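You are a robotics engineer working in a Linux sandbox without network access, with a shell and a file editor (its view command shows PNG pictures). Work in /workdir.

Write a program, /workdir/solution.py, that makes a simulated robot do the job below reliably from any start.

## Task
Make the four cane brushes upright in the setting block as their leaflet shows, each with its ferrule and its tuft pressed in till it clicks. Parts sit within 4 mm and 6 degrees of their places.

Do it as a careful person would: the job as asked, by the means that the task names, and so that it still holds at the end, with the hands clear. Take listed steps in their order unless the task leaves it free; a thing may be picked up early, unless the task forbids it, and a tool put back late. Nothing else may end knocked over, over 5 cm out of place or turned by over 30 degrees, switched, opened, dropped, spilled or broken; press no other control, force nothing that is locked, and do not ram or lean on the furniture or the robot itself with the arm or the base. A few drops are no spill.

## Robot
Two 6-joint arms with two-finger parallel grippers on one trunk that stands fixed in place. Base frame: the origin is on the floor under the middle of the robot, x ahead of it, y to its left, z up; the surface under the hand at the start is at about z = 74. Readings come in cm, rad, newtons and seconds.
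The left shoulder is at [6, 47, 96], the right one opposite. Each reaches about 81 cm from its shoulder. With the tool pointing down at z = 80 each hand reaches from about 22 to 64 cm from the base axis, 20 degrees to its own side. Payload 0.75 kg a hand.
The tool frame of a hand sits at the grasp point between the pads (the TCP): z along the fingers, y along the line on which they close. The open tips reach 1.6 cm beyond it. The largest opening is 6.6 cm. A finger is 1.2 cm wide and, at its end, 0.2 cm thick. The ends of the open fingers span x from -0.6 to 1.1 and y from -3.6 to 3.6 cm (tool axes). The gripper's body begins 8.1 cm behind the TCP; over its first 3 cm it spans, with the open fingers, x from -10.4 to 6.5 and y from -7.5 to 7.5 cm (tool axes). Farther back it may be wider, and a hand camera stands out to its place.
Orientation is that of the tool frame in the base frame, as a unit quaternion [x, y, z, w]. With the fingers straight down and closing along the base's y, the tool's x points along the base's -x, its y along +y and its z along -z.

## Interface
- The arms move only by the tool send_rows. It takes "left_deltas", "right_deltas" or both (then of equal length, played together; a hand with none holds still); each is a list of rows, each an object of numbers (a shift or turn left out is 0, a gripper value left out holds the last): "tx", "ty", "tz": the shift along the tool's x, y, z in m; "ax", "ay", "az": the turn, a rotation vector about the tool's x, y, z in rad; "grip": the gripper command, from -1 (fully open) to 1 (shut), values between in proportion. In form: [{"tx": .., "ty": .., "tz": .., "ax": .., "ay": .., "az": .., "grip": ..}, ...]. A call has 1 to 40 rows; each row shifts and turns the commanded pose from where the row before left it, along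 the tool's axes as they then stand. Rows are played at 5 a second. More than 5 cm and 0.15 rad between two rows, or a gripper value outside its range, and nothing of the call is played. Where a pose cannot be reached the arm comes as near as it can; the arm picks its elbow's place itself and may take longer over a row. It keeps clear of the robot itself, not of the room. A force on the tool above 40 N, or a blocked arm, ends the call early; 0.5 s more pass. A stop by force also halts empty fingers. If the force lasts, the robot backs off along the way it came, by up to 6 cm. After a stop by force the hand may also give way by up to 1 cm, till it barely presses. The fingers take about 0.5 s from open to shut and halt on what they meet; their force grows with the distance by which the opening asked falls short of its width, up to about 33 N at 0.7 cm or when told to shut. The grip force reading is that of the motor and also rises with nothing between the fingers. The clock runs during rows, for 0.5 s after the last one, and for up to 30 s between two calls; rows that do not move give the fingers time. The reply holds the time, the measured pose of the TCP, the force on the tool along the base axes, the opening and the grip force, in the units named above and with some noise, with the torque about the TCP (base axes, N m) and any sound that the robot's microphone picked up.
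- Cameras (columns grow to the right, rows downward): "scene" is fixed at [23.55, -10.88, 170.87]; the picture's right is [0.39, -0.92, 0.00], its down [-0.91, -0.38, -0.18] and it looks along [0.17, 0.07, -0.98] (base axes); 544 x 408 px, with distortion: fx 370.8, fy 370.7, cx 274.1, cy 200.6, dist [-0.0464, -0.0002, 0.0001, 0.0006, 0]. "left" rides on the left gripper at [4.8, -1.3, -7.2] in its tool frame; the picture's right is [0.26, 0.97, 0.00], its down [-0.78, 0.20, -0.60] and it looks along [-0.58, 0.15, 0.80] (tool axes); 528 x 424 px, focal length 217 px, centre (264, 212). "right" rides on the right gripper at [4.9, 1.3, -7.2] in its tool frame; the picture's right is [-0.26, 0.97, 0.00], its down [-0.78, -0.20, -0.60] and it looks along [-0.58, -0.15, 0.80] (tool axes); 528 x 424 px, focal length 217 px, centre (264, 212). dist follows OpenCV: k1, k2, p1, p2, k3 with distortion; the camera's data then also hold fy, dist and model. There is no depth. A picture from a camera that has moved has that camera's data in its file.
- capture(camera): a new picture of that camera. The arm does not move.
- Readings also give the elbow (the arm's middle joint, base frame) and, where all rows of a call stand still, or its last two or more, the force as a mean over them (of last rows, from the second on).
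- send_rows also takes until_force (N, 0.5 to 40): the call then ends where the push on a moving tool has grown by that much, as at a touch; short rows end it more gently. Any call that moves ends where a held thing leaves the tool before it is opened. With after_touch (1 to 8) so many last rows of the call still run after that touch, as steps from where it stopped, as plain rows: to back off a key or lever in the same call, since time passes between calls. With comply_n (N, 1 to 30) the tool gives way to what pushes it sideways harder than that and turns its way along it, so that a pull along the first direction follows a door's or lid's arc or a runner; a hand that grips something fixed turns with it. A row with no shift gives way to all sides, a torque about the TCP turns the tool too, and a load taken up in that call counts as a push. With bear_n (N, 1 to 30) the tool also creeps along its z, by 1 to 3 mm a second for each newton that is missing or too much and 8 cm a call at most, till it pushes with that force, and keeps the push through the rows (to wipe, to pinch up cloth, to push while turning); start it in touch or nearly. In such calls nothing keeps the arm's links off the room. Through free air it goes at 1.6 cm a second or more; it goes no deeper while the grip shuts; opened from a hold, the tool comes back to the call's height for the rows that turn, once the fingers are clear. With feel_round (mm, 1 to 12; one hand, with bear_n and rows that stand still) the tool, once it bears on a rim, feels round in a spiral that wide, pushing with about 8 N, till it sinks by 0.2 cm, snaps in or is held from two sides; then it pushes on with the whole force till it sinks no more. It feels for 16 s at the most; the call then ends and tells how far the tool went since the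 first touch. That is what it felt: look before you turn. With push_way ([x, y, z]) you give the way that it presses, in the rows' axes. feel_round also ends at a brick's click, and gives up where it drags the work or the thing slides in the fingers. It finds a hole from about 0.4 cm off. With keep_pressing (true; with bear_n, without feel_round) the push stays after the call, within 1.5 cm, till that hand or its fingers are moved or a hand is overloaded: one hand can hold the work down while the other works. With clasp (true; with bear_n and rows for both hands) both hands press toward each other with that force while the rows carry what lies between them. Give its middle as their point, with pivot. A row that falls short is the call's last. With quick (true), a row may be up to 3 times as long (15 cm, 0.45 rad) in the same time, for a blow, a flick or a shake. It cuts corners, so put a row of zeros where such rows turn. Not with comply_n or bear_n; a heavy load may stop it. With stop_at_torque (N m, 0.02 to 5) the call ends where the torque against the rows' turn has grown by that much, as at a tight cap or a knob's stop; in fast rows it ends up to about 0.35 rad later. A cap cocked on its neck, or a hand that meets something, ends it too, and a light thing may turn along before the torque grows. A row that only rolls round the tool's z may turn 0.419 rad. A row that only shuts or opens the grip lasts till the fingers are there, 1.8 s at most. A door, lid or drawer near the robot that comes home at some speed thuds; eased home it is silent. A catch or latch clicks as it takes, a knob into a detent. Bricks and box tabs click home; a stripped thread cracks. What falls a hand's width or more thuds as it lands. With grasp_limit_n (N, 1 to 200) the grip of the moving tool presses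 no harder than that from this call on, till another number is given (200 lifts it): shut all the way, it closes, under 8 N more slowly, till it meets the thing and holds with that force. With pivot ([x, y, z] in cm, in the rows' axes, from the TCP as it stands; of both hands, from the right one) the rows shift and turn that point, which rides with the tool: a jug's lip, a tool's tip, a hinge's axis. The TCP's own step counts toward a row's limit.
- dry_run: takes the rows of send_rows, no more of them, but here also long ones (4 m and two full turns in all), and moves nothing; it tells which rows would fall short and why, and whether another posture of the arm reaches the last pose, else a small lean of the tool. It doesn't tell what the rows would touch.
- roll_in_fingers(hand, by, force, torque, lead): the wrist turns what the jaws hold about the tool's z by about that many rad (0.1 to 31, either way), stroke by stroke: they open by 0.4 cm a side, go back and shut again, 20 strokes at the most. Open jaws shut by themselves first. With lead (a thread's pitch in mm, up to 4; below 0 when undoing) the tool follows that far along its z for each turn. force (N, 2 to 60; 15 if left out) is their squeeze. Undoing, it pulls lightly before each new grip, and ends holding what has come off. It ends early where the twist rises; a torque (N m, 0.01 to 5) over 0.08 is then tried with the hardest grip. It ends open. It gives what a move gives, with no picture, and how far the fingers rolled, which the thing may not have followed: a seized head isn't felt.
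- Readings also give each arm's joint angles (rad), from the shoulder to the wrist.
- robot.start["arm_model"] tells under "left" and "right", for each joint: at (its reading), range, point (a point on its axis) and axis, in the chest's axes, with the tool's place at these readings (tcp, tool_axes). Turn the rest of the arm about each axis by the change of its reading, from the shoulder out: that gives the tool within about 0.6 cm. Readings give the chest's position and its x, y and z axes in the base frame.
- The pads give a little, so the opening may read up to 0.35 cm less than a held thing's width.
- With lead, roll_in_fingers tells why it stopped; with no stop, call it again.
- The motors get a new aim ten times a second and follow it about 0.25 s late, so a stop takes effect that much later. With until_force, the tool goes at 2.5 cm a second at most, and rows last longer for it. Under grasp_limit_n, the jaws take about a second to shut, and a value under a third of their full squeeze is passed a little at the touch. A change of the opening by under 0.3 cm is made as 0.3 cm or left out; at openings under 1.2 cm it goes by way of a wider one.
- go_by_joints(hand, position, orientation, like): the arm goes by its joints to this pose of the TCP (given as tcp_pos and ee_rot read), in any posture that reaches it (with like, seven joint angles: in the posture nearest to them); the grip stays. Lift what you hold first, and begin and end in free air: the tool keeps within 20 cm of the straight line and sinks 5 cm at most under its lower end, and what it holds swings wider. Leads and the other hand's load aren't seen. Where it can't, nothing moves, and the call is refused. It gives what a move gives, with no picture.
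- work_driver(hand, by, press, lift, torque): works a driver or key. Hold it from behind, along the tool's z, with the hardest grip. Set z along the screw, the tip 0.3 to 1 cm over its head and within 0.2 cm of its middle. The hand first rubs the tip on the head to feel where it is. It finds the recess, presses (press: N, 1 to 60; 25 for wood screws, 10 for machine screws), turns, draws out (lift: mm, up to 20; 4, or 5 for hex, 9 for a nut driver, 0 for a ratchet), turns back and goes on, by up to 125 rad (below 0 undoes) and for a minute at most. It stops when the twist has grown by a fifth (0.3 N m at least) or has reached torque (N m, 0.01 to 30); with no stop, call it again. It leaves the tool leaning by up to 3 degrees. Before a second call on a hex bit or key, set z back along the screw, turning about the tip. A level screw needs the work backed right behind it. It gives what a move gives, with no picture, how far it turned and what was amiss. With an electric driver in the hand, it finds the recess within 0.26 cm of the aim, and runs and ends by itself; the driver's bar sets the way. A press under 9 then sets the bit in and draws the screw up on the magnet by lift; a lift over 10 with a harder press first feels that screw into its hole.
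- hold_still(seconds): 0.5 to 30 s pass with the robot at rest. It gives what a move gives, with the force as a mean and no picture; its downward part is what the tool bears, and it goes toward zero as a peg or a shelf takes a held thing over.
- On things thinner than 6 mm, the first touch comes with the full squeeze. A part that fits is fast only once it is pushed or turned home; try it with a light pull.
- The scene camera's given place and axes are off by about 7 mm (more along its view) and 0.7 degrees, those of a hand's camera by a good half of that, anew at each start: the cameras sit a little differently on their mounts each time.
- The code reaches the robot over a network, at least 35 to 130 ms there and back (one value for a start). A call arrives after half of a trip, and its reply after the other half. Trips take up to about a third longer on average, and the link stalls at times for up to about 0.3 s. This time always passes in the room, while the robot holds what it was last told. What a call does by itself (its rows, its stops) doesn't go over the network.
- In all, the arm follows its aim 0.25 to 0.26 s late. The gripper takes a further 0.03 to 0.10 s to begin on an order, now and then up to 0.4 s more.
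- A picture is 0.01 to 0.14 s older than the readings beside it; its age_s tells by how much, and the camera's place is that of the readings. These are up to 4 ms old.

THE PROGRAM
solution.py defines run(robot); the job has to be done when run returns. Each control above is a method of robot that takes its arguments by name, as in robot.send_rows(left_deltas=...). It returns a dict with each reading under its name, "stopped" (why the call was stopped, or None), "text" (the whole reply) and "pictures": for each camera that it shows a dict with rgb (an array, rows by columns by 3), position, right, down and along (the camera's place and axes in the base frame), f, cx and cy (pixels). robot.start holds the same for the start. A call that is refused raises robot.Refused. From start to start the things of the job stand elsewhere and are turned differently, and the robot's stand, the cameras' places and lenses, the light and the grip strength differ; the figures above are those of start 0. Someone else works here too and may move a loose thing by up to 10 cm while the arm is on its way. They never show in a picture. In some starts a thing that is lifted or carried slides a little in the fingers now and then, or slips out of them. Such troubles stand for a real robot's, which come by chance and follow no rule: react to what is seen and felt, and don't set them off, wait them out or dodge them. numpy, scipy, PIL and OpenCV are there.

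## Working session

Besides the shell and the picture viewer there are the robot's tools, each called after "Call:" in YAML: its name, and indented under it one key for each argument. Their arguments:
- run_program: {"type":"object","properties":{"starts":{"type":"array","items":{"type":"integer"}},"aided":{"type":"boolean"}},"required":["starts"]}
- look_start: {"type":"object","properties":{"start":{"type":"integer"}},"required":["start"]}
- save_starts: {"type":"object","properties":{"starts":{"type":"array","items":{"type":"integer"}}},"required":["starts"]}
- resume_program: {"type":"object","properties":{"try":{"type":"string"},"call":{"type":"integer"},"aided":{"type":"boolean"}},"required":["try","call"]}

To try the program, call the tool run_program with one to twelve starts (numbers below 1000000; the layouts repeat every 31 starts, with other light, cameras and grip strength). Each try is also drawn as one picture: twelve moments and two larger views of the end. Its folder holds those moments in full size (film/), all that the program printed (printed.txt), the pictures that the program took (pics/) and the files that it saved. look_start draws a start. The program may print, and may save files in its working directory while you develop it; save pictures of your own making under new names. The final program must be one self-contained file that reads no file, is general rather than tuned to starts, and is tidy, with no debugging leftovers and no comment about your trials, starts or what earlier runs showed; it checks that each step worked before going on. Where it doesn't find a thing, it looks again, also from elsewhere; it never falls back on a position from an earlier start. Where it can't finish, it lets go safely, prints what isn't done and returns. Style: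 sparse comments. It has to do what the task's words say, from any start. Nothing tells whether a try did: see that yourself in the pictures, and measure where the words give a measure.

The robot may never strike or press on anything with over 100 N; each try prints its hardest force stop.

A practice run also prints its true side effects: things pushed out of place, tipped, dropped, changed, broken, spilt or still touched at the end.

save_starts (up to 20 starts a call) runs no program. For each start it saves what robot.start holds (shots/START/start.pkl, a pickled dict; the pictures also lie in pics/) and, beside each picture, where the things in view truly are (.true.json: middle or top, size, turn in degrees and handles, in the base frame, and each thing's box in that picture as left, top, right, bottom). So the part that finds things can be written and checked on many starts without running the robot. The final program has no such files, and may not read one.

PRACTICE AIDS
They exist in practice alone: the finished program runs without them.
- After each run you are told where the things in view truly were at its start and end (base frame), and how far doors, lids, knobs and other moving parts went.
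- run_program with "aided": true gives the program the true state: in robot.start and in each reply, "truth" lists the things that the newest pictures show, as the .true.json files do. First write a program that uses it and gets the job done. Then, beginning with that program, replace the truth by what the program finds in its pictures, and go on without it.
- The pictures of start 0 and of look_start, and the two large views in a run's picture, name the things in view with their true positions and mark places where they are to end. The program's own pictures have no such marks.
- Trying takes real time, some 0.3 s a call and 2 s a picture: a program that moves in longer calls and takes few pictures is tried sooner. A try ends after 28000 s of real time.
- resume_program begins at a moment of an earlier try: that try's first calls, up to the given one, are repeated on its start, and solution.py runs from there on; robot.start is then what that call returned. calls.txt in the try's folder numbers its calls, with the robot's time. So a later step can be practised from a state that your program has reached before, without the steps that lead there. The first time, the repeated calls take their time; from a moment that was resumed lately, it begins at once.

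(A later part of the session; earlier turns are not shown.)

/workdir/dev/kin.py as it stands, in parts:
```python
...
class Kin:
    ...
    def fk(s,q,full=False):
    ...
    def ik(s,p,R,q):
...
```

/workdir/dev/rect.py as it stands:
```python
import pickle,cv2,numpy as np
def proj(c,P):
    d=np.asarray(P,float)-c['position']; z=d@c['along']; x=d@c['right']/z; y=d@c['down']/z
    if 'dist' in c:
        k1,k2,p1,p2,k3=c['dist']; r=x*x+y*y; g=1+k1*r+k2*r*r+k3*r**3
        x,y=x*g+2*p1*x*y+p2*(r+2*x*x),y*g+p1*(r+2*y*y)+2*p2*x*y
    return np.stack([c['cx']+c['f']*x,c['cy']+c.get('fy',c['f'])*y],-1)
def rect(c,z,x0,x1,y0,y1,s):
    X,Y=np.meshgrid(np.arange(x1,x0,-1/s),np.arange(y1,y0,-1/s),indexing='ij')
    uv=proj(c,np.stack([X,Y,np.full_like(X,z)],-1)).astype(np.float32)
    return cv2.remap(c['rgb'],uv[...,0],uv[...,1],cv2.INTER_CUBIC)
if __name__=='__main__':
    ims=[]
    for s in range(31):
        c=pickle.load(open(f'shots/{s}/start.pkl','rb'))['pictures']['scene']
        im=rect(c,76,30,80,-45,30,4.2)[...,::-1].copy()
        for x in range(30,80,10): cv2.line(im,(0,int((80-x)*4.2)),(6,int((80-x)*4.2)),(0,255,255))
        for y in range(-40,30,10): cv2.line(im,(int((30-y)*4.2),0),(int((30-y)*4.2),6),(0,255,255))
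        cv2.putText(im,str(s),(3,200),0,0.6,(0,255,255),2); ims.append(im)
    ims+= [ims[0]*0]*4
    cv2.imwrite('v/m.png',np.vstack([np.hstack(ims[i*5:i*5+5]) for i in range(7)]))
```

View /workdir/v/m.png

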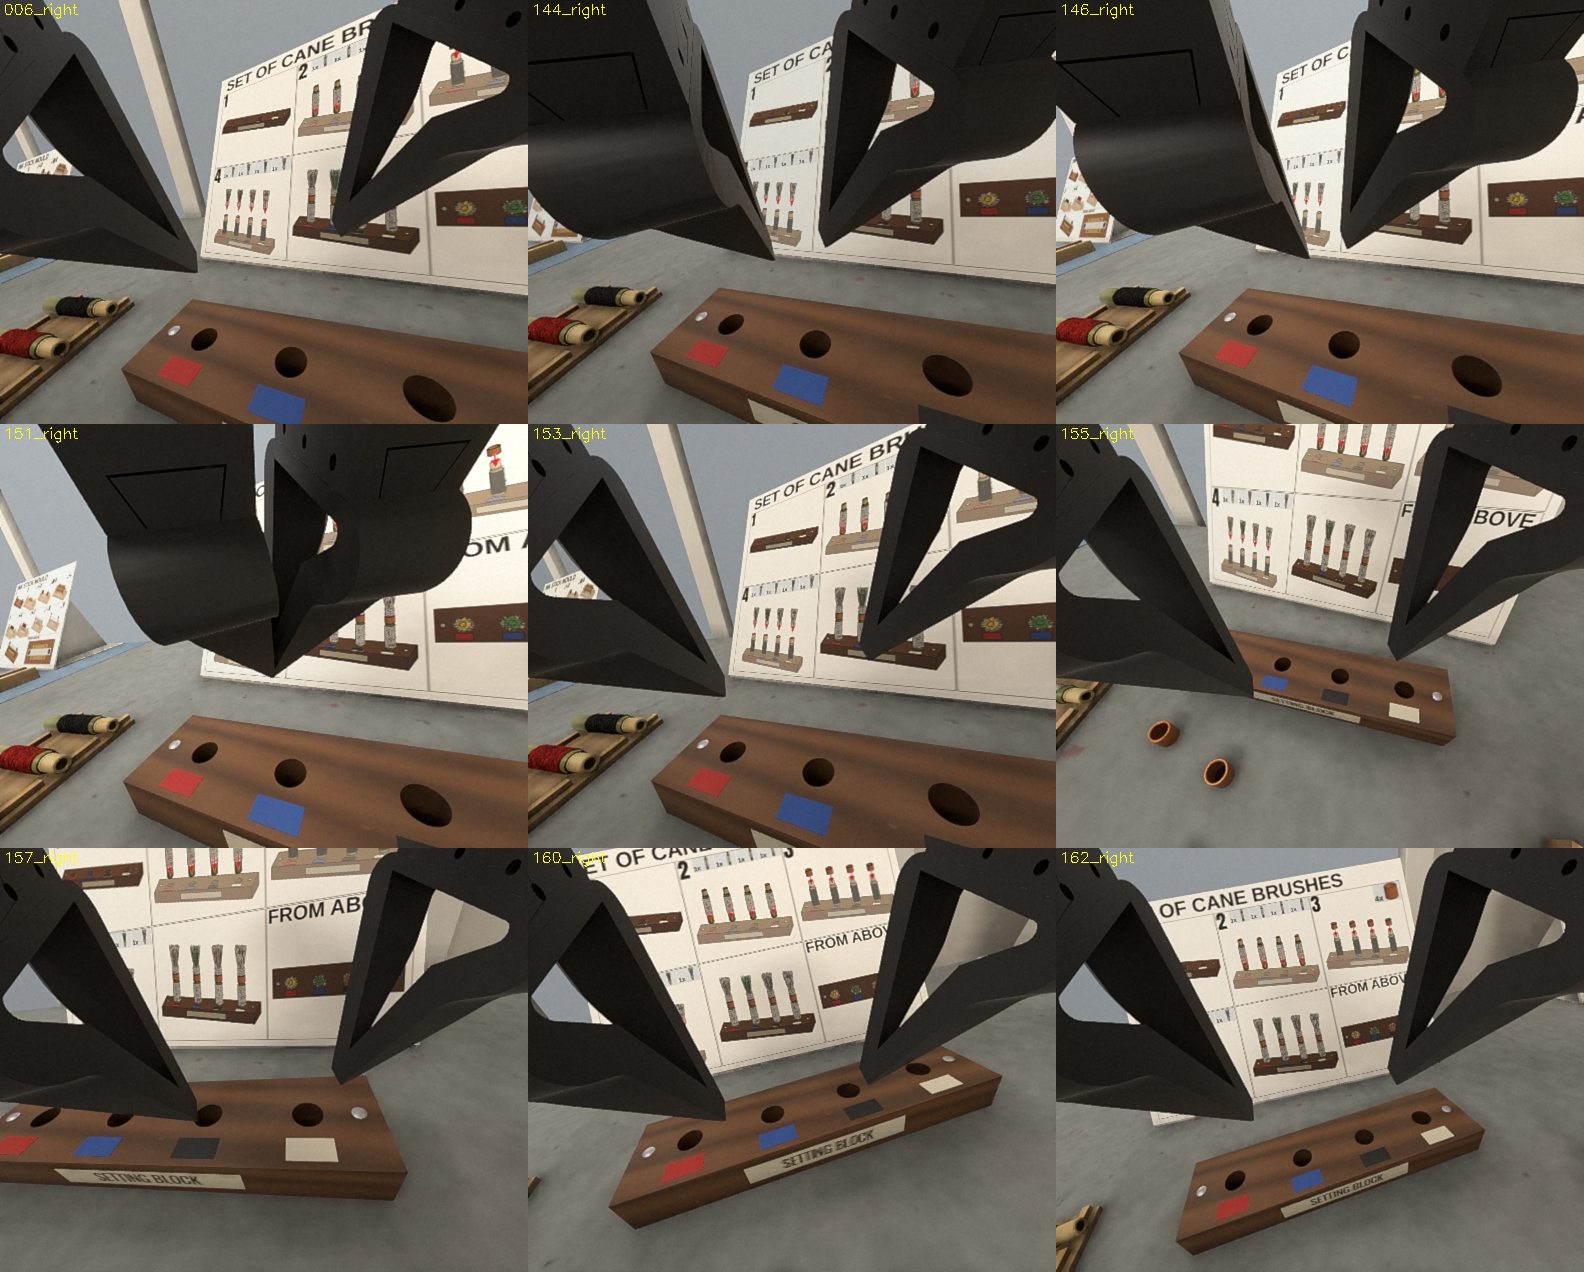

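```bash
cd /workdir; cat > dev/blk.py <<'EOF'
import sys; sys.path.insert(0,'/workdir/dev')
import cv2, numpy as np, json
from scipy.optimize import least_squares
from scipy.spatial.transform import Rotation as Rot
np.set_printoptions(precision=3,suppress=True,linewidth=180)
# points picked in the upright pictures
obs={'160':dict(h0=(162,292),h1=(244,266),h2=(320,243),h3=(389,221),FL=(81,359),FR=(473,228),BL=(119,277),BR=(412,197),fl=(106,381),fr=(467,256),s0=(121,304),s1=(420,210),m0=(157,321),m1=(250,289),m2=(335,261),m3=(413,236)),
'162':dict(h0=(179,333),h1=(246,310),h2=(308,289),h3=(365,270),FL=(120,393),FR=(429,281),BL=(141,315),BR=(380,239),fl=(135,407),fr=(424,301),s0=(146,343),s1=(390,261),m0=(177,359),m1=(251,333),m2=(319,309),m3=(382,286)),
'157':dict(h3=(307,266),h2=(206,267),FR=(407,324),BR=(367,229),fr=(394,352),s1=(359,265),s0=(13,268),m1=(98,299),m2=(196,300),m3=(310,302)),
'153':dict(h0=(205,328),h1=(290,348),h2=(426,381),FL=(124,357),BL=(192,291),fl=(137,390),s0=(174,321),m0=(181,358),m1=(277,390))}
def model(g):
    L,xf,xb,H,s,mx=g
    d=dict(FL=(xf,L,0),FR=(xf,-L,0),BL=(xb,L,0),BR=(xb,-L,0),fl=(xf,L,-H),fr=(xf,-L,-H),s0=(0,s,0),s1=(0,-s,0))
    for i in range(4): d[f'h{i}']=(0,9-6*i,0); d[f'm{i}']=(mx,9-6*i,0)
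    return d
cams={k:json.load(open(f'runs/005_start6/pics/{k}_right.json')) for k in obs}
def res(x):
    M=model(x[:6]); r=[]
    for j,(k,o) in enumerate(obs.items()):
        c=cams[k]; R=Rot.from_rotvec(x[6+6*j:9+6*j]).as_matrix()@np.array([c['right'],c['down'],c['along']]).T
        p=np.array(c['position'])-[60.7,-8.5,76.6]+x[9+6*j:12+6*j]
        for n,uv in o.items():
            d=R.T@(np.array(M[n])-p); r+=[264+216.8*d[0]/d[2]-(527-uv[0]),212+216.8*d[1]/d[2]-(423-uv[1])]
    return r
s=least_squares(res,np.r_[13,-3.5,3,2.6,11.5,-2,np.zeros(24)])
print(s.x[:6]); print(s.x[6:].reshape(-1,6)*[57.3,57.3,57.3,1,1,1]); print(np.std(s.fun))
from rect import rect
ims=[]
for j,k in enumerate(obs):
    c=cams[k]; x=s.x; R=Rot.from_rotvec(x[6+6*j:9+6*j]).as_matrix()@np.array([c['right'],c['down'],c['along']]).T
    c=dict(c,position=np.array(c['position'])-[60.7,-8.5,76.6]+x[9+6*j:12+6*j],right=R[:,0],down=R[:,1],along=R[:,2],rgb=cv2.imread(f'runs/005_start6/pics/{k}_right.png'))
    im=rect(c,0,-4,4,-14,14,40); im=np.clip(im*1.6,0,255).astype(np.uint8)
    for i in range(4): cv2.circle(im,(int((14-9+6*i)*40),160),36,(0,255,0),1)
    ims.append(im)
cv2.imwrite('v/m.png',np.vstack(ims[::1]))
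EOF
python3 dev/blk.py
```

```text
[12.989 -3.198  2.946  2.668 11.813 -2.212]
[[ 0.591 -0.274 -1.39   0.079 -0.575 -0.293]
 [ 0.734  0.06  -1.594  0.084 -0.599 -0.258]
 [ 0.41   1.741 -1.524  0.212 -0.44  -0.049]
 [ 0.683  1.357 -0.887 -0.045 -0.475 -0.297]]
1.0773008839087341
```

View /workdir/v/m.png

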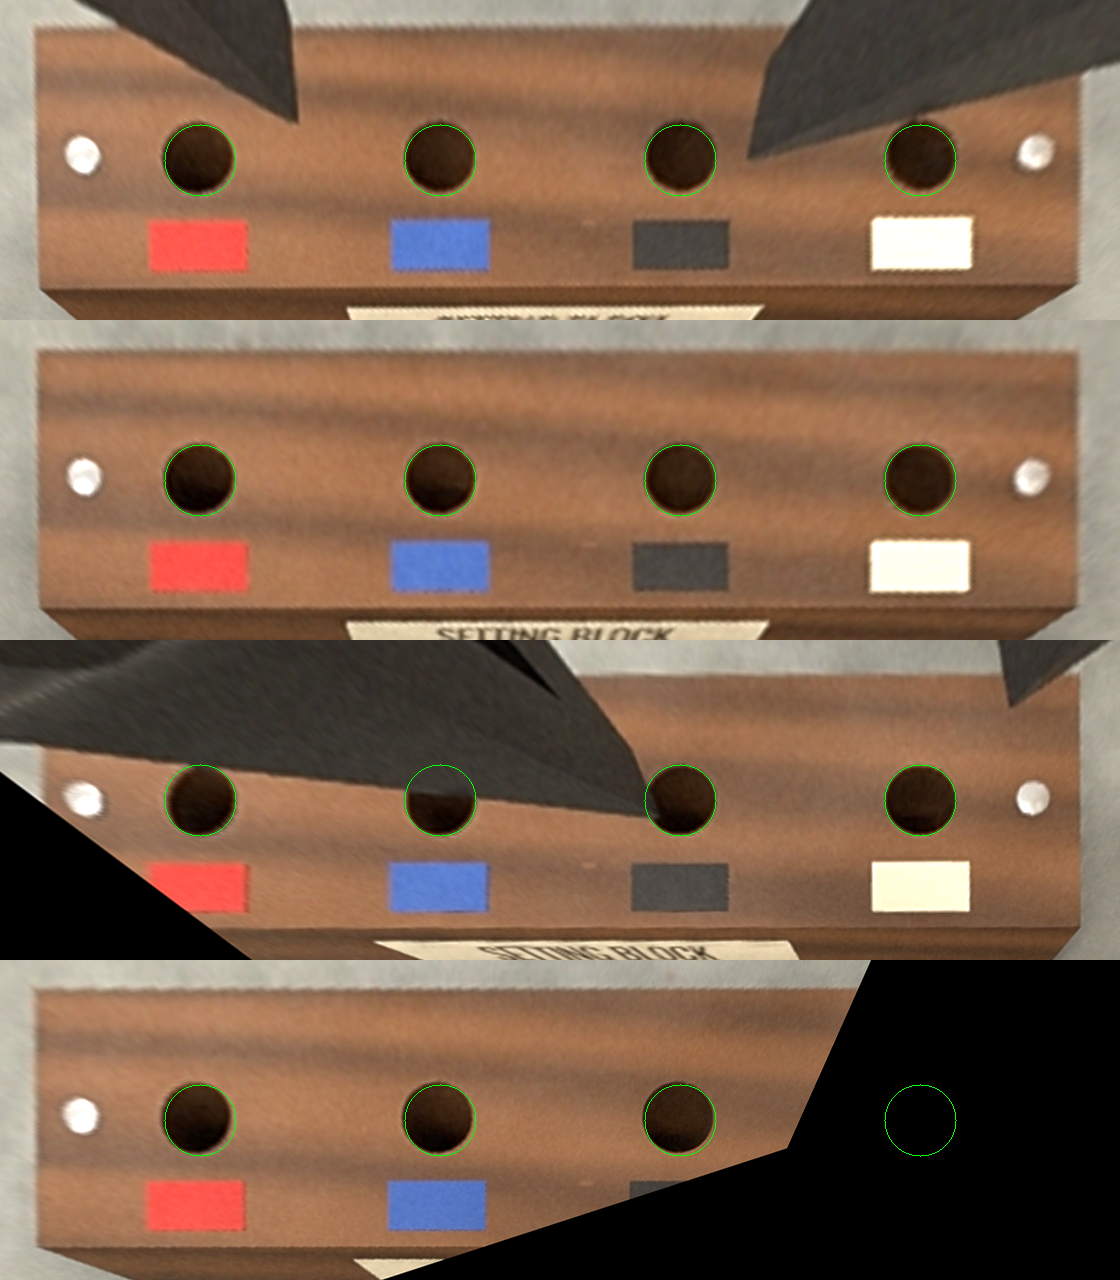

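```bash
cd /workdir; python3 - <<'EOF'
import sys; sys.path.insert(0,'/workdir/dev')
from kin import *
import pickle
np.set_printoptions(precision=3,suppress=True,linewidth=180)
st=pickle.load(open('/workdir/shots/6/start.pkl','rb'))
K=Kin(st['arm_model']['right'])
print(st['right_tcp_pos'],st['right_ee_rot'],st['right_ft_force'],st['right_torque'], st['arm_model']['right']['tool_axes'])
D=pickle.load(open('runs/005_start6/D.pkl','rb'))
E=[];T=[];Q=[]
for cp,R0,r,c in D:
    q=np.array(r['right_joint angles'])[[0,1,3,4,5,6]]
    qc,_=K.ik(cp,R0,q)
    p,R,J,_=K.fk(q,True); J[:3]/=100
    E.append(qc-q); T.append(J.T@np.r_[r['right_ft_force'],r['right_torque']]); Q.append(q)
    #print(p-r['right_tcp_pos'])
E=np.array(E);T=np.array(T);Q=np.array(Q)
import cv2
im=np.full((500,1500,3),255,np.uint8)
for j in range(6):
    a=np.polyfit(E[:,j],T[:,j],1); print(j,a,'resid',np.std(T[:,j]-np.polyval(a,E[:,j])),'erange',E[:,j].min(),E[:,j].max(),'trange',T[:,j].min(),T[:,j].max())
for e,t,q in list(zip(E,T,Q))[57:]: print((q*1000).astype(int),np.round(e*1000).astype(int),np.round(t,2))
EOF
```

```text
[26.28, -11.99, 106.57] [-0.002, 1.0, -0.009, -0.005] [1.0, 0.4, -0.1] [0.02, 0.0, 0.0] [[-0.9999, -0.0051, 0.0101], [-0.0052, 0.9998, -0.0179], [-0.0101, -0.018, -0.9998]]
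0 [-118.804   -0.097] resid 0.3790374168805167 erange -0.00712690448224762 0.0047893636908138415 trange -1.398455482624968 1.0742234799957524
1 [-57.389  -0.569] resid 1.1430441250708507 erange -0.03862208409107537 0.0019306141620272221 trange -3.1717444075544994 3.0514248213657655
2 [-259.133    2.562] resid 1.1057261335419013 erange -0.0056100330400967735 0.02820723352353438 trange -3.6330993568809578 3.9459952035261527
3 [28.322  0.236] resid 0.09227419568847989 erange -0.01500787403186053 -0.006802588345688875 trange -0.23449641962975545 0.21059563710073292
4 [270.909   2.885] resid 1.1930550914470623 erange -0.01811887945964219 -0.00484580842631821 trange -2.728227310015298 2.6826326697173832
5 [-9.165 -0.007] resid 0.026714136298669817 erange -0.006018104458330807 0.010279870819839769 trange -0.10329740720750022 0.080445428055327
[ 654  902 1012   -3  548   14] [  3  -7  -2 -12  -8   7] [-0.93  1.48  3.25 -0.15  1.92 -0.04]
[654 904 995  -3 555  16] [  3  -1  -2 -11  -7   4] [-1.4   0.4   3.28 -0.22  2.23 -0.02]
[654 916 970  -3 567  16] [  3  -4   6 -11 -10   4] [-0.25  0.83  3.62 -0.09  2.42 -0.05]
[654 925 958  -3 574  16] [  3  -4   0 -11  -9   4] [-0.97  0.71  3.63 -0.18  2.46 -0.05]
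[654 932 941  -3 581  16] [  3  -2  -1 -11  -7   3] [-0.51  0.9   3.52 -0.11  2.35 -0.06]
[656 941 925  -3 588  16] [  1  -1  -3 -10  -5   3] [-0.2   1.03  3.95 -0.06  2.68 -0.04]
[656 949 908  -3 599  16] [  1   0  -5 -10  -7   3] [-0.39  1.13  3.9  -0.14  2.66 -0.08]
[656 951 904  -3 599  16] [  1 -11  18 -10 -16   3] [-0.41 -0.3   0.13 -0.14  0.27 -0.08]
[656 951 923  -3 586  16] [  1 -21  17 -11 -12   3] [ 0.6  -1.17 -2.96  0.04 -1.88 -0.05]
[656 951 941  -3 576  16] [  1 -30  17 -11 -11   4] [-0.66 -0.24 -3.26 -0.13 -2.32 -0.03]
[656 949 955  -3 571  16] [  1 -37  21 -11 -14   4] [ 0.1   0.3  -3.63 -0.07 -2.73 -0.07]
[656 939 976  -3 559  16] [  1 -36  17 -11 -11   4] [ 0.29  1.32 -3.   -0.02 -2.46 -0.04]
[656 932 986  -3 555  16] [  1 -37  24 -12 -15   5] [ 0.09  0.16 -3.55 -0.03 -2.55 -0.05]
[656 925 998  -3 550  16] [  1 -39  28 -12 -18   5] [ 0.26  1.14 -3.02 -0.02 -2.41 -0.06]
[ 656  915 1018   -3  539   16] [  1 -37  23 -12 -15   5] [-0.27  1.28 -2.93 -0.12 -2.3  -0.06]
[ 656  906 1037   -3  531   17] [  1 -36  21 -12 -15   4] [-0.53  1.16 -3.07 -0.15 -2.35 -0.07]
[ 656  895 1059   -3  518   17] [  2 -33  15 -13  -9   5] [-0.23  0.78 -3.37 -0.08 -2.44 -0.04]
[ 656  888 1070   -5  515   17] [  2 -34  19 -11 -14   5] [-1.05  0.64 -3.44 -0.21 -2.42 -0.06]
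[ 656  881 1080   -5  510   17] [  2 -35  24 -11 -16   5] [-0.7   0.91 -3.31 -0.15 -2.39 -0.05]
[ 656  874 1096   -5  503   17] [  2 -35  23 -11 -16   6] [-0.18  0.53 -3.29 -0.06 -2.26 -0.05]
[ 656  866 1114   -5  494   17] [  2 -35  20 -12 -15   6] [ 0.02  0.81 -3.35 -0.04 -2.32 -0.06]
[ 656  866 1114   -5  496   17] [  2 -27   5 -11  -9   6] [-0.19  2.81  1.49 -0.08  0.35 -0.05]
[ 656  866 1110   -5  499   17] [  2 -20  -6 -11  -5   5] [-0.42  3.05  2.87 -0.12  1.21 -0.08]
[ 656  864 1089   -5  511   17] [  2 -10   0 -11 -10   5] [-0.24  1.41  3.01 -0.08  1.67 -0.04]
[ 656  864 1075   -5  517   17] [  2  -2  -1 -11  -8   5] [-0.42  0.75  3.26 -0.08  2.02 -0.04]
[ 656  871 1059   -5  524   17] [  1  -1  -1 -10  -8   4] [-0.13  0.2   3.21 -0.05  2.15 -0.05]
[ 656  880 1040   -5  532   17] [  1  -2   2 -10  -8   4] [-0.28  0.55  3.6  -0.06  2.34 -0.05]
[ 656  887 1026   -5  541   17] [  1  -1   0 -10  -9   4] [-0.62  0.5   3.42 -0.16  2.27 -0.07]
```

```bash
cd /workdir; cat > dev/vis0.py <<'EOF'
import numpy as np, cv2, json
from scipy.spatial.transform import Rotation as Rot
from scipy.ndimage import map_coordinates
UP=np.array([0,0,1.])
def unit(v):
    v=np.asarray(v,float); return v/np.linalg.norm(v,axis=-1,keepdims=True)
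def rot(v): return cv2.Rodrigues(np.asarray(v,float))[0]
def load(path):
    c=json.load(open(path[:-4]+'.json')); c['rgb']=cv2.imread(path)[...,::-1].copy(); return c
class View:
    def __init__(s,pic):
        s.pic=pic; s.rgb=pic['rgb']; s.f=pic['f']; s.c=np.array([pic['cx'],pic['cy']])
        s.p=np.array(pic['position'],float); s.R=Rot.from_matrix(np.array([pic['right'],pic['down'],pic['along']]).T).as_matrix()
        s.img=cv2.GaussianBlur(s.rgb.astype(np.float32),(0,0),0.6)
    def pix(s,d): return s.c+s.f*d[...,:2]/np.maximum(d[...,2:],0.5)
    def sample(s,img,uv):
        uv=uv.astype(np.float32); return cv2.remap(img,uv[...,0],uv[...,1],cv2.INTER_LINEAR,borderMode=cv2.BORDER_REPLICATE)
def edges(v,uv,n,reach):
    t=np.arange(-reach-1,reach+1.01,0.5)
    P=v.sample(v.img,uv[:,None]+n[:,None]*t[None,:,None])
    g=np.linalg.norm(P[:,2:]-P[:,:-2],axis=2); t=t[1:-1]
    sc=g*np.exp(-0.5*(t/reach)**2)
    pk=np.zeros_like(sc); pk[:,1:-1]=(g[:,1:-1]>=g[:,:-2])&(g[:,1:-1]>g[:,2:])
    i=np.clip((sc*pk).argmax(1),1,len(t)-2); k=np.arange(len(i))
    a,b,c=g[k,i-1],g[k,i],g[k,i+1]
    off=t[i]+0.25*np.clip((a-c)/np.minimum(a-2*b+c,-1e-6),-1,1)
    h,w=v.rgb.shape[:2]
    ok=(uv[:,0]>3)&(uv[:,0]<w-4)&(uv[:,1]>3)&(uv[:,1]<h-4)&(pk[k,i]>0)
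    return off,ok*np.clip((b-4)/10,0,1)
def fit(views,contour,x0,sig,reaches=(8,5,3,2,2)):
    """contour(x) -> list per view of (points, tangents) in camera frame"""
    x=np.array(x0,float); sig=np.array(sig,float)
    def px(x): return np.vstack([v.pix(P) for v,(P,T) in zip(views,contour(x))])
    for reach in reaches:
        U=[];N=[];O=[];W=[]
        for v,(P,T) in zip(views,contour(x)):
            uv=v.pix(P); d=unit(v.pix(P+1e-3*T)-uv+1e-12); n=np.c_[d[:,1],-d[:,0]]
            o,w=edges(v,uv,n,reach); U.append(uv);N.append(n);O.append(o);W.append(w*(P[:,2]>1))
        U,N,O,W=map(np.concatenate,(U,N,O,W))
        J=np.array([((px(x+1e-3*sig[i]*np.eye(len(x))[i])-U)*N).sum(1)/1e-3 for i in range(len(x))]).T
        d=np.zeros(len(x)); pr=(x-x0)/sig
        for it in range(8):
            r=O-J@d; w=W/(1+(r/(0.25*reach))**2)**2
            H=J.T@(J*w[:,None])+np.eye(len(x)); d=np.linalg.solve(H,J.T@(w*O)-pr)
        x=x+d*sig
    return x,dict(U=U,N=N,O=O,W=W,r=r,w=w,sd=np.sqrt(np.diag(np.linalg.inv(H)))*sig)
def seg(a,b,n):
    a=np.array(a,float);b=np.array(b,float); t=(np.arange(n)+0.5)/n
    return a+t[:,None]*(b-a),np.tile(unit(b-a),(n,1))
def circle(c,r,n):
    t=np.arange(n)*2*np.pi/n; u=np.c_[np.cos(t),np.sin(t),0*t]
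    return np.array(c)+r*u,np.cross(UP,u)
def poly(pts,ns): return [seg(pts[i],pts[(i+1)%4],ns[i%2]) for i in range(4)]
def cat(L): return np.vstack([a for a,b in L]),np.vstack([b for a,b in L])
def draw(v,info,sl=slice(None),s=3):
    im=cv2.resize(v.rgb[...,::-1],None,fx=s,fy=s,interpolation=cv2.INTER_CUBIC)
    for u,w in zip(info['U'][sl],info['w'][sl]):
        if np.abs(u).max()<2000: cv2.circle(im,tuple(((u+0.5)*s-0.5).round().astype(int)),1,(0,255,0) if w>0.4 else (0,0,255),-1)
    return im
EOF
cat > dev/blk2.py <<'EOF'
import sys; sys.path.insert(0,'/workdir/dev')
from vis0 import *
import pickle
np.set_printoptions(precision=3,suppress=True,linewidth=180)
def block(g):
    L,xf,xb,H,r,m0,m1,mw,mz,lw,l0,l1=g
    C=poly([(xf,L,0),(xf,-L,0),(xb,-L,0),(xb,L,0)],(50,14))
    for i in range(4):
        y=9-6*i; C.append(circle((0,y,0),r,24)); C+=poly([(m0,y+mw,mz),(m0,y-mw,mz),(m1,y-mw,mz),(m1,y+mw,mz)],(8,4))
    C+=poly([(xf-mz,lw,l0),(xf-mz,-lw,l0),(xf-mz,-lw,l1),(xf-mz,lw,l1)],(24,4))
    C.append(seg((xf,L,-H),(xf,-L,-H),30))
    return cat(C)
g0=[13,-3.2,3.2,2.65,0.88,-2.8,-1.55,1.2,0.03,5.0,-0.6,-2.0]
B=np.array([60.7,-8.5,76.6])
ks=['160','162','157','153','155']
views=[View(load(f'runs/005_start6/pics/{k}_right.png')) for k in ks]
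def con(x):
    P,T=block(x[:12]); out=[]
    for j,v in enumerate(views):
        R=rot(x[12+6*j:15+6*j])@v.R; p=v.p-B+x[15+6*j:18+6*j]; out.append(((P-p)@R,T@R))
    return out
d=np.array([[ 0.591,-0.274,-1.39,0.079,-0.575,-0.293],[ 0.734,0.06,-1.594,0.084,-0.599,-0.258],[ 0.41,1.741,-1.524,0.212,-0.44,-0.049],[ 0.683,1.357,-0.887,-0.045,-0.475,-0.297],[0.6,1,-1.4,0.1,-.5,-.2]])/[57.3,57.3,57.3,1,1,1]
x,info=fit(views,con,np.r_[g0,d.ravel()],[0.2]*12+[.1,.1,.1,2,2,2]*5,(8,8,5,5,3,3,2,2,2))
print(x[:12],info['sd'][:12]); print(x[12:].reshape(-1,6)*[57.3,57.3,57.3,1,1,1]); print(np.sqrt((info['w']*info['r']**2).sum()/info['w'].sum()))
n=len(info['U'])//5
cv2.imwrite('v/m.png',np.vstack([draw(views[j],info,slice(j*n,j*n+n))[::-1,::-1][560:1240] for j in (0,3)]))
g=x[:12]; P,T=block(g)
D=pickle.load(open('runs/005_start6/D.pkl','rb'))
x0=x[30:36]
for cp,R0,r,c in D:
    if c is None: continue
    v=View(c['pictures']['right'])
    def con(x):
        R=rot(x[:3])@v.R; p=v.p-B+x[3:]; return [((P-p)@R,T@R)]
    x0,info=fit([v],con,x0,[.1,.1,.1,2,2,2],(8,5,3,2,2,2))
    tcp=np.array(r['right_tcp_pos']); tt=v.p+x0[3:]+rot(x0[:3])@(tcp-v.p)
    print(np.round(cp,1),tcp,np.round(tt-tcp,2),np.round(x0[:3]*57.3,2),int(info['w'].sum()))
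print(info['sd']*[57.3,57.3,57.3,1,1,1])
EOF
python3 dev/blk2.py
```

```text
[12.99  -3.208  3.194  2.749  0.865 -2.821 -1.587  1.212  0.033  5.505 -0.609 -2.147] [0.016 0.011 0.02  0.031 0.005 0.013 0.013 0.007 0.016 0.017 0.029 0.029]
[[ 0.411  0.343 -1.778  0.181 -0.478 -0.225]
 [ 0.379  0.337 -1.818  0.152 -0.45  -0.232]
 [ 0.395  0.998 -1.608  0.065 -0.414 -0.149]
 [ 0.671  1.522 -0.93  -0.053 -0.529 -0.319]
 [-0.163  0.977 -1.923 -0.26  -0.661 -0.258]]
0.1511211873338082
[60.  -5.5 85. ] [60.25 -5.39 85.47] [-0.04 -0.64 -0.44] [ 0.77  1.57 -0.9 ] 148
[60.  -5.5 85.2] [60.2  -5.41 85.19] [-0.03 -0.64 -0.48] [ 0.75  1.61 -0.86] 156
[60.  -5.5 85.8] [60.05 -5.5  85.03] [-0.06 -0.64 -0.47] [ 0.7   1.57 -0.93] 168
[60.  -5.5 86.4] [59.88 -5.6  84.9 ] [-0.04 -0.63 -0.47] [ 0.68  1.54 -0.93] 177
[60.  -5.5 85.8] [59.97 -5.5  85.04] [-0.05 -0.63 -0.48] [ 0.67  1.58 -0.94] 171
[60.  -5.5 85.2] [60.05 -5.42 85.1 ] [-0.05 -0.63 -0.45] [ 0.68  1.62 -0.9 ] 162
[60.  -5.5 84.6] [60.1  -5.35 84.97] [-0.06 -0.64 -0.47] [ 0.7   1.6  -0.87] 165
[60.  -5.5 84. ] [60.13 -5.33 84.48] [-0.07 -0.64 -0.48] [ 0.74  1.54 -0.88] 167
[60.  -5.5 83.8] [60.06 -5.37 84.  ] [-0.03 -0.64 -0.48] [ 0.69  1.65 -0.86] 177
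[60.  -5.5 84.4] [59.88 -5.48 83.84] [-0.04 -0.61 -0.46] [ 0.7   1.56 -0.9 ] 190
[60.  -5.5 85. ] [59.74 -5.57 83.74] [-0.03 -0.62 -0.48] [ 0.68  1.54 -0.92] 193
[59.9 -5.3 85. ] [59.74 -5.58 83.75] [-0.02 -0.62 -0.47] [ 0.67  1.57 -0.95] 194
[59.5 -4.9 85. ] [59.32 -5.08 83.78] [-0.06 -0.64 -0.45] [ 0.66  1.55 -0.94] 201
[59.2 -4.4 85. ] [59.05 -4.62 83.83] [-0.03 -0.63 -0.46] [ 0.65  1.57 -0.97] 204
[59.5 -4.9 85. ] [59.02 -4.58 83.87] [-0.04 -0.64 -0.47] [ 0.63  1.6  -0.97] 204
[59.9 -5.3 85. ] [59.39 -5.08 83.94] [-0.05 -0.61 -0.47] [ 0.66  1.6  -0.94] 203
[60.2 -5.8 85. ] [59.81 -5.56 83.97] [-0.05 -0.63 -0.47] [ 0.65  1.59 -0.95] 197
[60.6 -6.3 85. ] [60.15 -5.95 84.03] [-0.04 -0.62 -0.47] [ 0.7   1.64 -0.87] 187
[60.7 -6.5 85. ] [60.4  -6.25 84.07] [-0.04 -0.63 -0.46] [ 0.69  1.59 -0.89] 183
[60.4 -6.  85. ] [60.32 -6.16 84.07] [-0.04 -0.63 -0.46] [ 0.71  1.64 -0.87] 176
[60.  -5.5 85. ] [59.94 -5.65 84.08] [-0.03 -0.63 -0.48] [ 0.69  1.57 -0.91] 189
[60.2 -5.4 85. ] [59.99 -5.59 84.26] [-0.04 -0.62 -0.47] [ 0.72  1.61 -0.89] 181
[60.6 -5.  85. ] [60.54 -5.14 84.66] [-0.05 -0.65 -0.47] [ 0.73  1.56 -0.88] 151
[61.1 -4.7 85. ] [60.96 -4.81 84.68] [-0.06 -0.63 -0.47] [ 0.68  1.63 -1.  ] 130
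[60.6 -5.  85. ] [60.56 -5.08 83.46] [-0.06 -0.63 -0.46] [ 0.65  1.6  -0.93] 170
[60.2 -5.4 85. ] [60.08 -5.44 83.21] [-0.04 -0.63 -0.48] [ 0.66  1.55 -0.93] 194
[59.7 -5.7 85. ] [59.59 -5.77 83.26] [-0.03 -0.62 -0.47] [ 0.67  1.58 -0.94] 208
[59.2 -6.1 85. ] [59.15 -6.11 83.33] [-0.04 -0.64 -0.5 ] [ 0.67  1.61 -0.93] 212
[59.  -6.2 85. ] [58.78 -6.4  83.32] [-0.01 -0.65 -0.48] [ 0.67  1.61 -0.92] 224
[59.5 -5.9 85. ] [59.34 -5.95 84.68] [-0.03 -0.63 -0.46] [ 0.66  1.65 -0.92] 199
[60.  -5.5 85. ] [59.83 -5.53 84.81] [-0.04 -0.63 -0.47] [ 0.7   1.58 -0.89] 177
[0.136 0.188 0.114 0.034 0.041 0.043]
```

View /workdir/v/m.png

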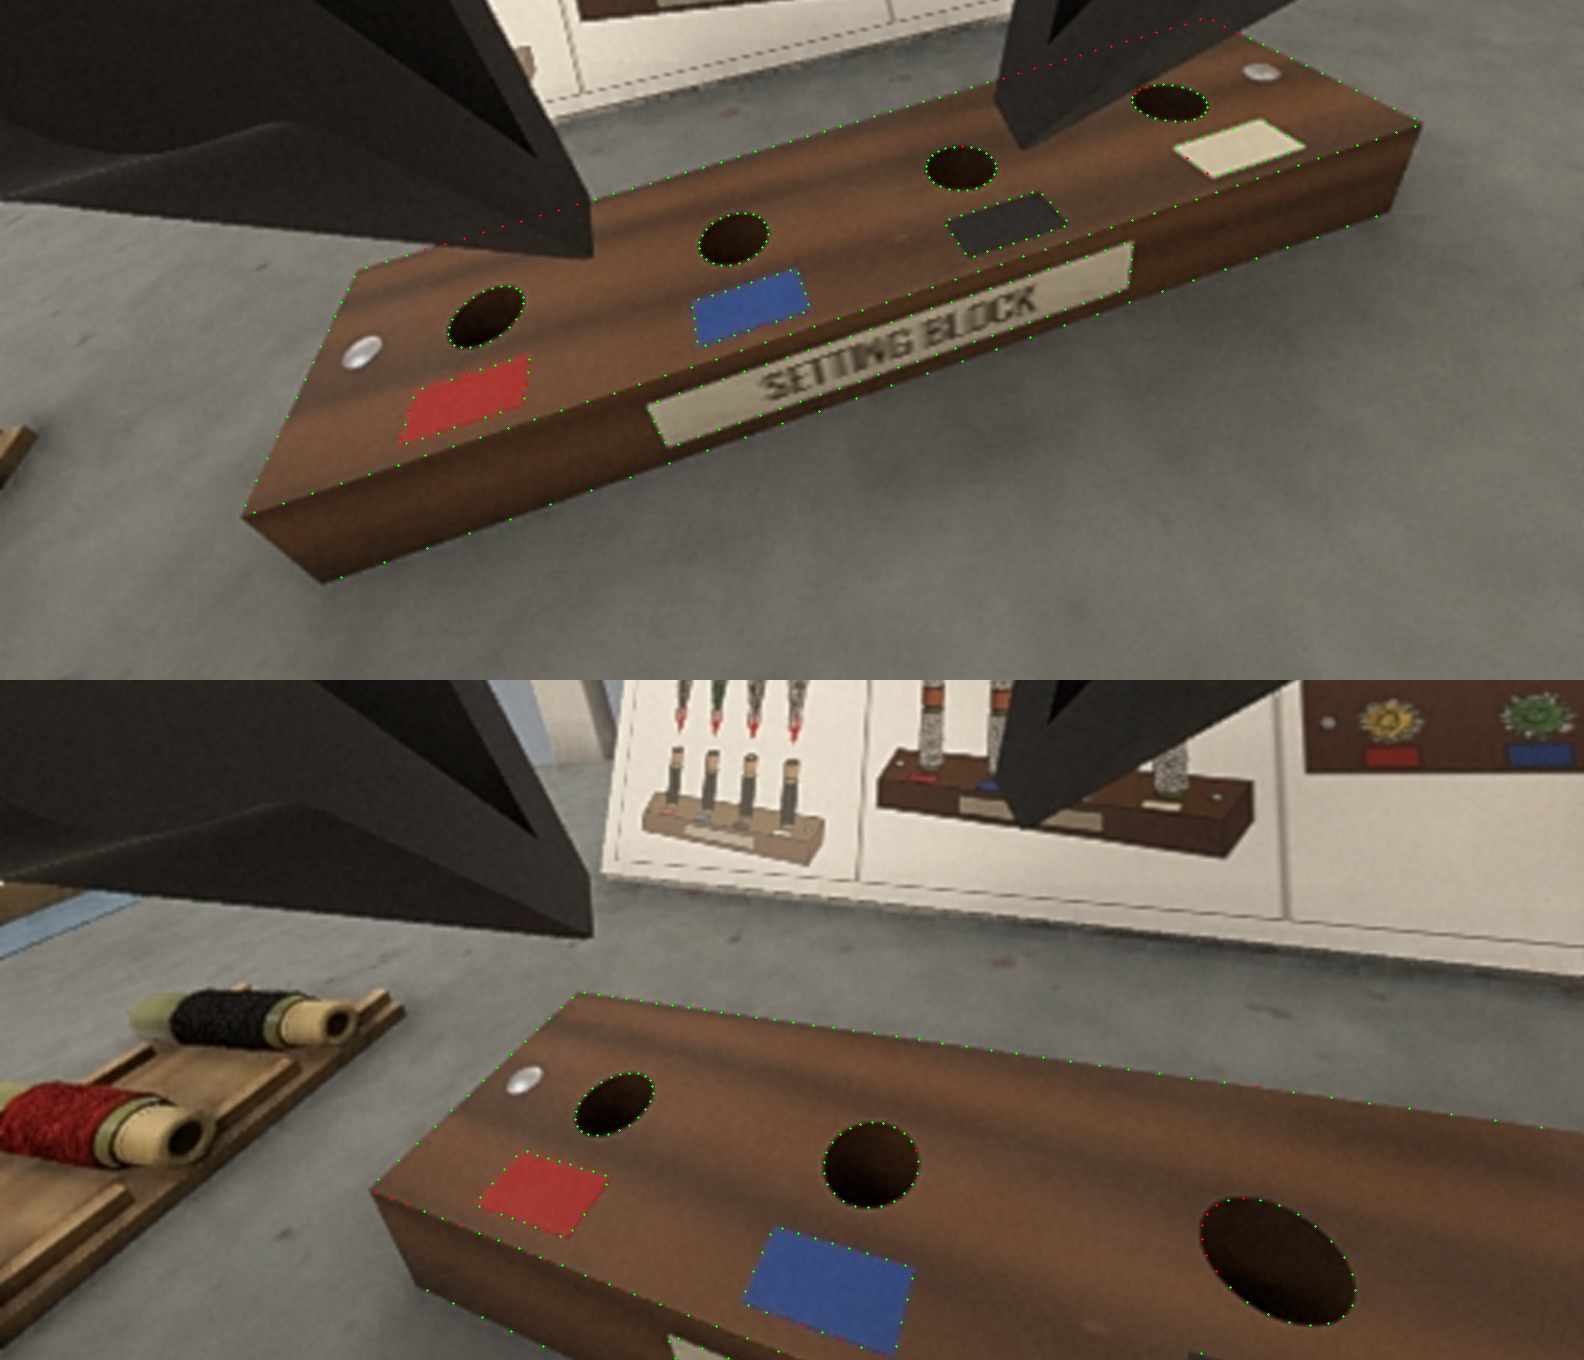

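```bash
cd /workdir; python3 - <<'EOF'
import cv2,numpy as np
def c(f):
    im=cv2.imread(f)[::-1,::-1][20:300,40:500]
    im=(255*(im/255.)**0.5).astype(np.uint8)
    im=cv2.resize(im,None,fx=3.4,fy=3.4,interpolation=cv2.INTER_CUBIC)
    return im
cv2.imwrite('v/m.png',np.vstack([c('shots/21/pics/000_right.png')[150:],c('runs/005_start6/pics/142_right.png')[300:]]))
EOF
```

```text
(no output)
```

View /workdir/v/m.png

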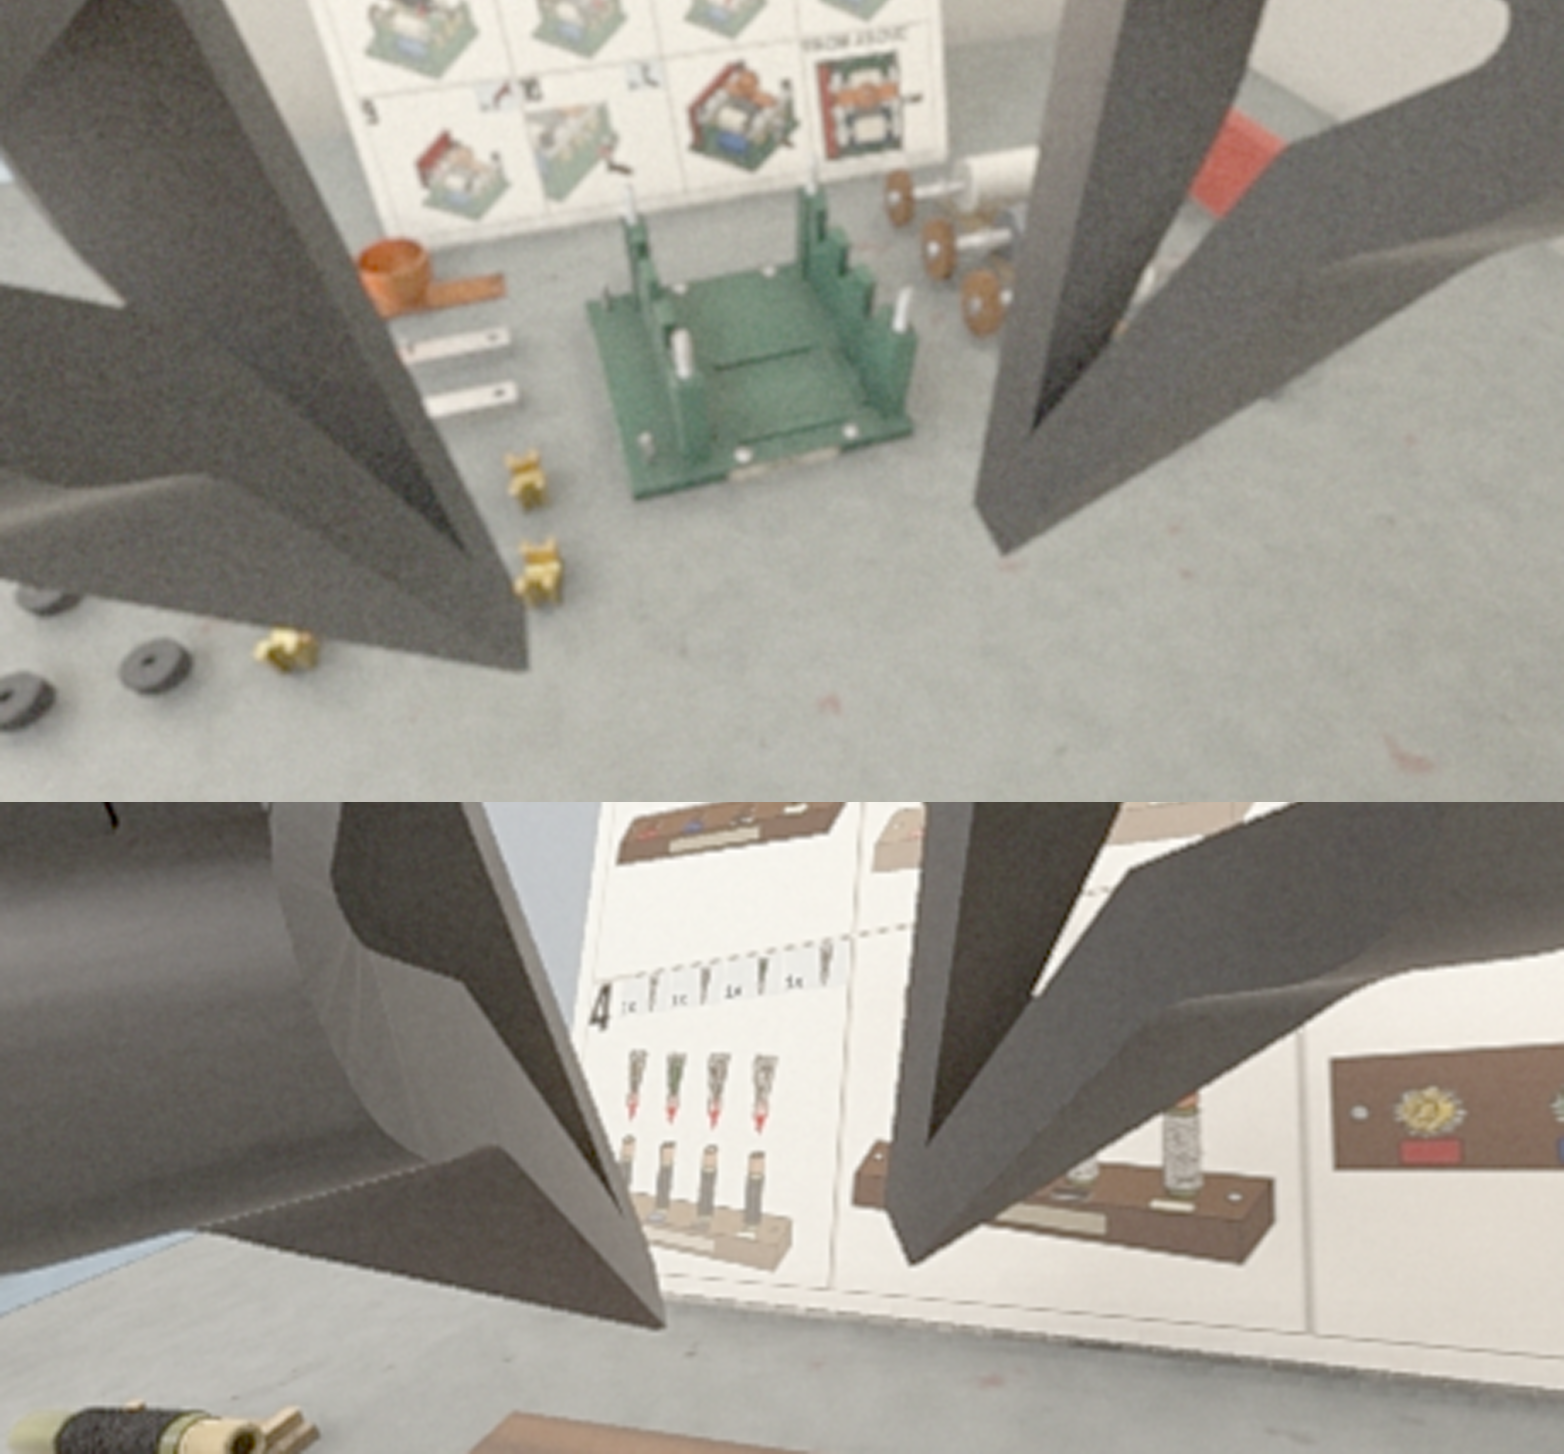

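```bash
cd /workdir; cat > dev/fing.py <<'EOF'
import sys; sys.path.insert(0,'/workdir/dev')
from vis0 import *
import pickle
from scipy.optimize import least_squares
np.set_printoptions(precision=3,suppress=True,linewidth=180)
M={}
for side in ('left','right'):
    A=[];Rs=[]
    for s in range(31):
        st=pickle.load(open(f'shots/{s}/start.pkl','rb')); v=View(st['pictures'][side]); R=Rot.from_quat(st[side+'_ee_rot']).as_matrix()
        A.append(R.T@(v.p-st[side+'_tcp_pos'])); Rs.append(R.T@v.R)
    Rm=Rot.from_matrix(Rs).mean(); M[side]=(np.mean(A,0),Rm.as_matrix())
    print(side,np.mean(A,0),np.std(A,0),np.round(Rm.as_rotvec(),5).tolist(),np.std((Rot.from_matrix(Rs)*Rm.inv()).as_rotvec(),0),v.f)
p,R=M['right']
def up(P):
    d=(np.array(P)-p)@R; return np.array([527-(264+216.8*d[0]/d[2]),423-(212+216.8*d[1]/d[2])])
print(up([0,3.3,1.6]),up([0,-3.3,1.6]))
def cv(x,y,top): return (40+x/3.4,20+(y+(150 if top else -502))/3.4)
ob={'P2':[(3.3,cv(663,1328,0),cv(915,1265,0))],'P1':[(3.3,cv(655,1290,0),cv(888,1210,0))]}
for k,o in ob.items():
    g,a,b=o[0]
    s=least_squares(lambda x:np.r_[up([x[0],g/2,x[1]])-a,up([x[0],-g/2,x[1]])-b],[0,1.6]); print(k,s.x,s.fun)
# rays of far points
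for nm,(x,y) in dict(P0l=(465,805),P0r=(925,805),P3l=(200,1230),P3r=(1380,985)).items():
    u,w=cv(x,y,0); d=R@np.array([(527-u-264)/216.8,(423-w-212)/216.8,1]); print(nm,[np.round(p+d*t,2) for t in (3,4,5,6,7)])
pickle.dump(M,open('dev/mount.pkl','wb'))
EOF
python3 dev/fing.py
```

```text
left [ 4.822 -1.275 -7.278] [0.077 0.068 0.029] [-0.54335, -0.41844, 1.2641] [0.001 0.001 0.001] 216.8
right [ 4.836  1.275 -7.236] [0.079 0.078 0.021] [-0.4483, -0.58216, 1.75952] [0.001 0.001 0.001] 216.8
[190.639 254.88 ] [328.275 222.873]
P2 [1.194 0.86 ] [-4.843  0.935 -0.67   0.245]
P1 [0.446 1.037] [-4.981 -2.508  0.243  3.713]
P0l [array([ 1.71,  1.68, -5.67]), array([ 0.66,  1.82, -5.15]), array([-0.38,  1.95, -4.63]), array([-1.42,  2.09, -4.1 ]), array([-2.47,  2.22, -3.58])]
P0r [array([ 2.19, -0.13, -5.67]), array([ 1.3 , -0.6 , -5.15]), array([ 0.42, -1.07, -4.63]), array([-0.46, -1.53, -4.1 ]), array([-1.35, -2.  , -3.58])]
P3l [array([ 2.77,  3.08, -4.64]), array([ 2.08,  3.68, -3.77]), array([ 1.4 ,  4.28, -2.91]), array([ 0.71,  4.88, -2.04]), array([ 0.02,  5.48, -1.17])]
P3r [array([ 3.23, -1.77, -5.23]), array([ 2.69, -2.78, -4.56]), array([ 2.16, -3.8 , -3.9 ]), array([ 1.62, -4.81, -3.23]), array([ 1.09, -5.83, -2.56])]
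```

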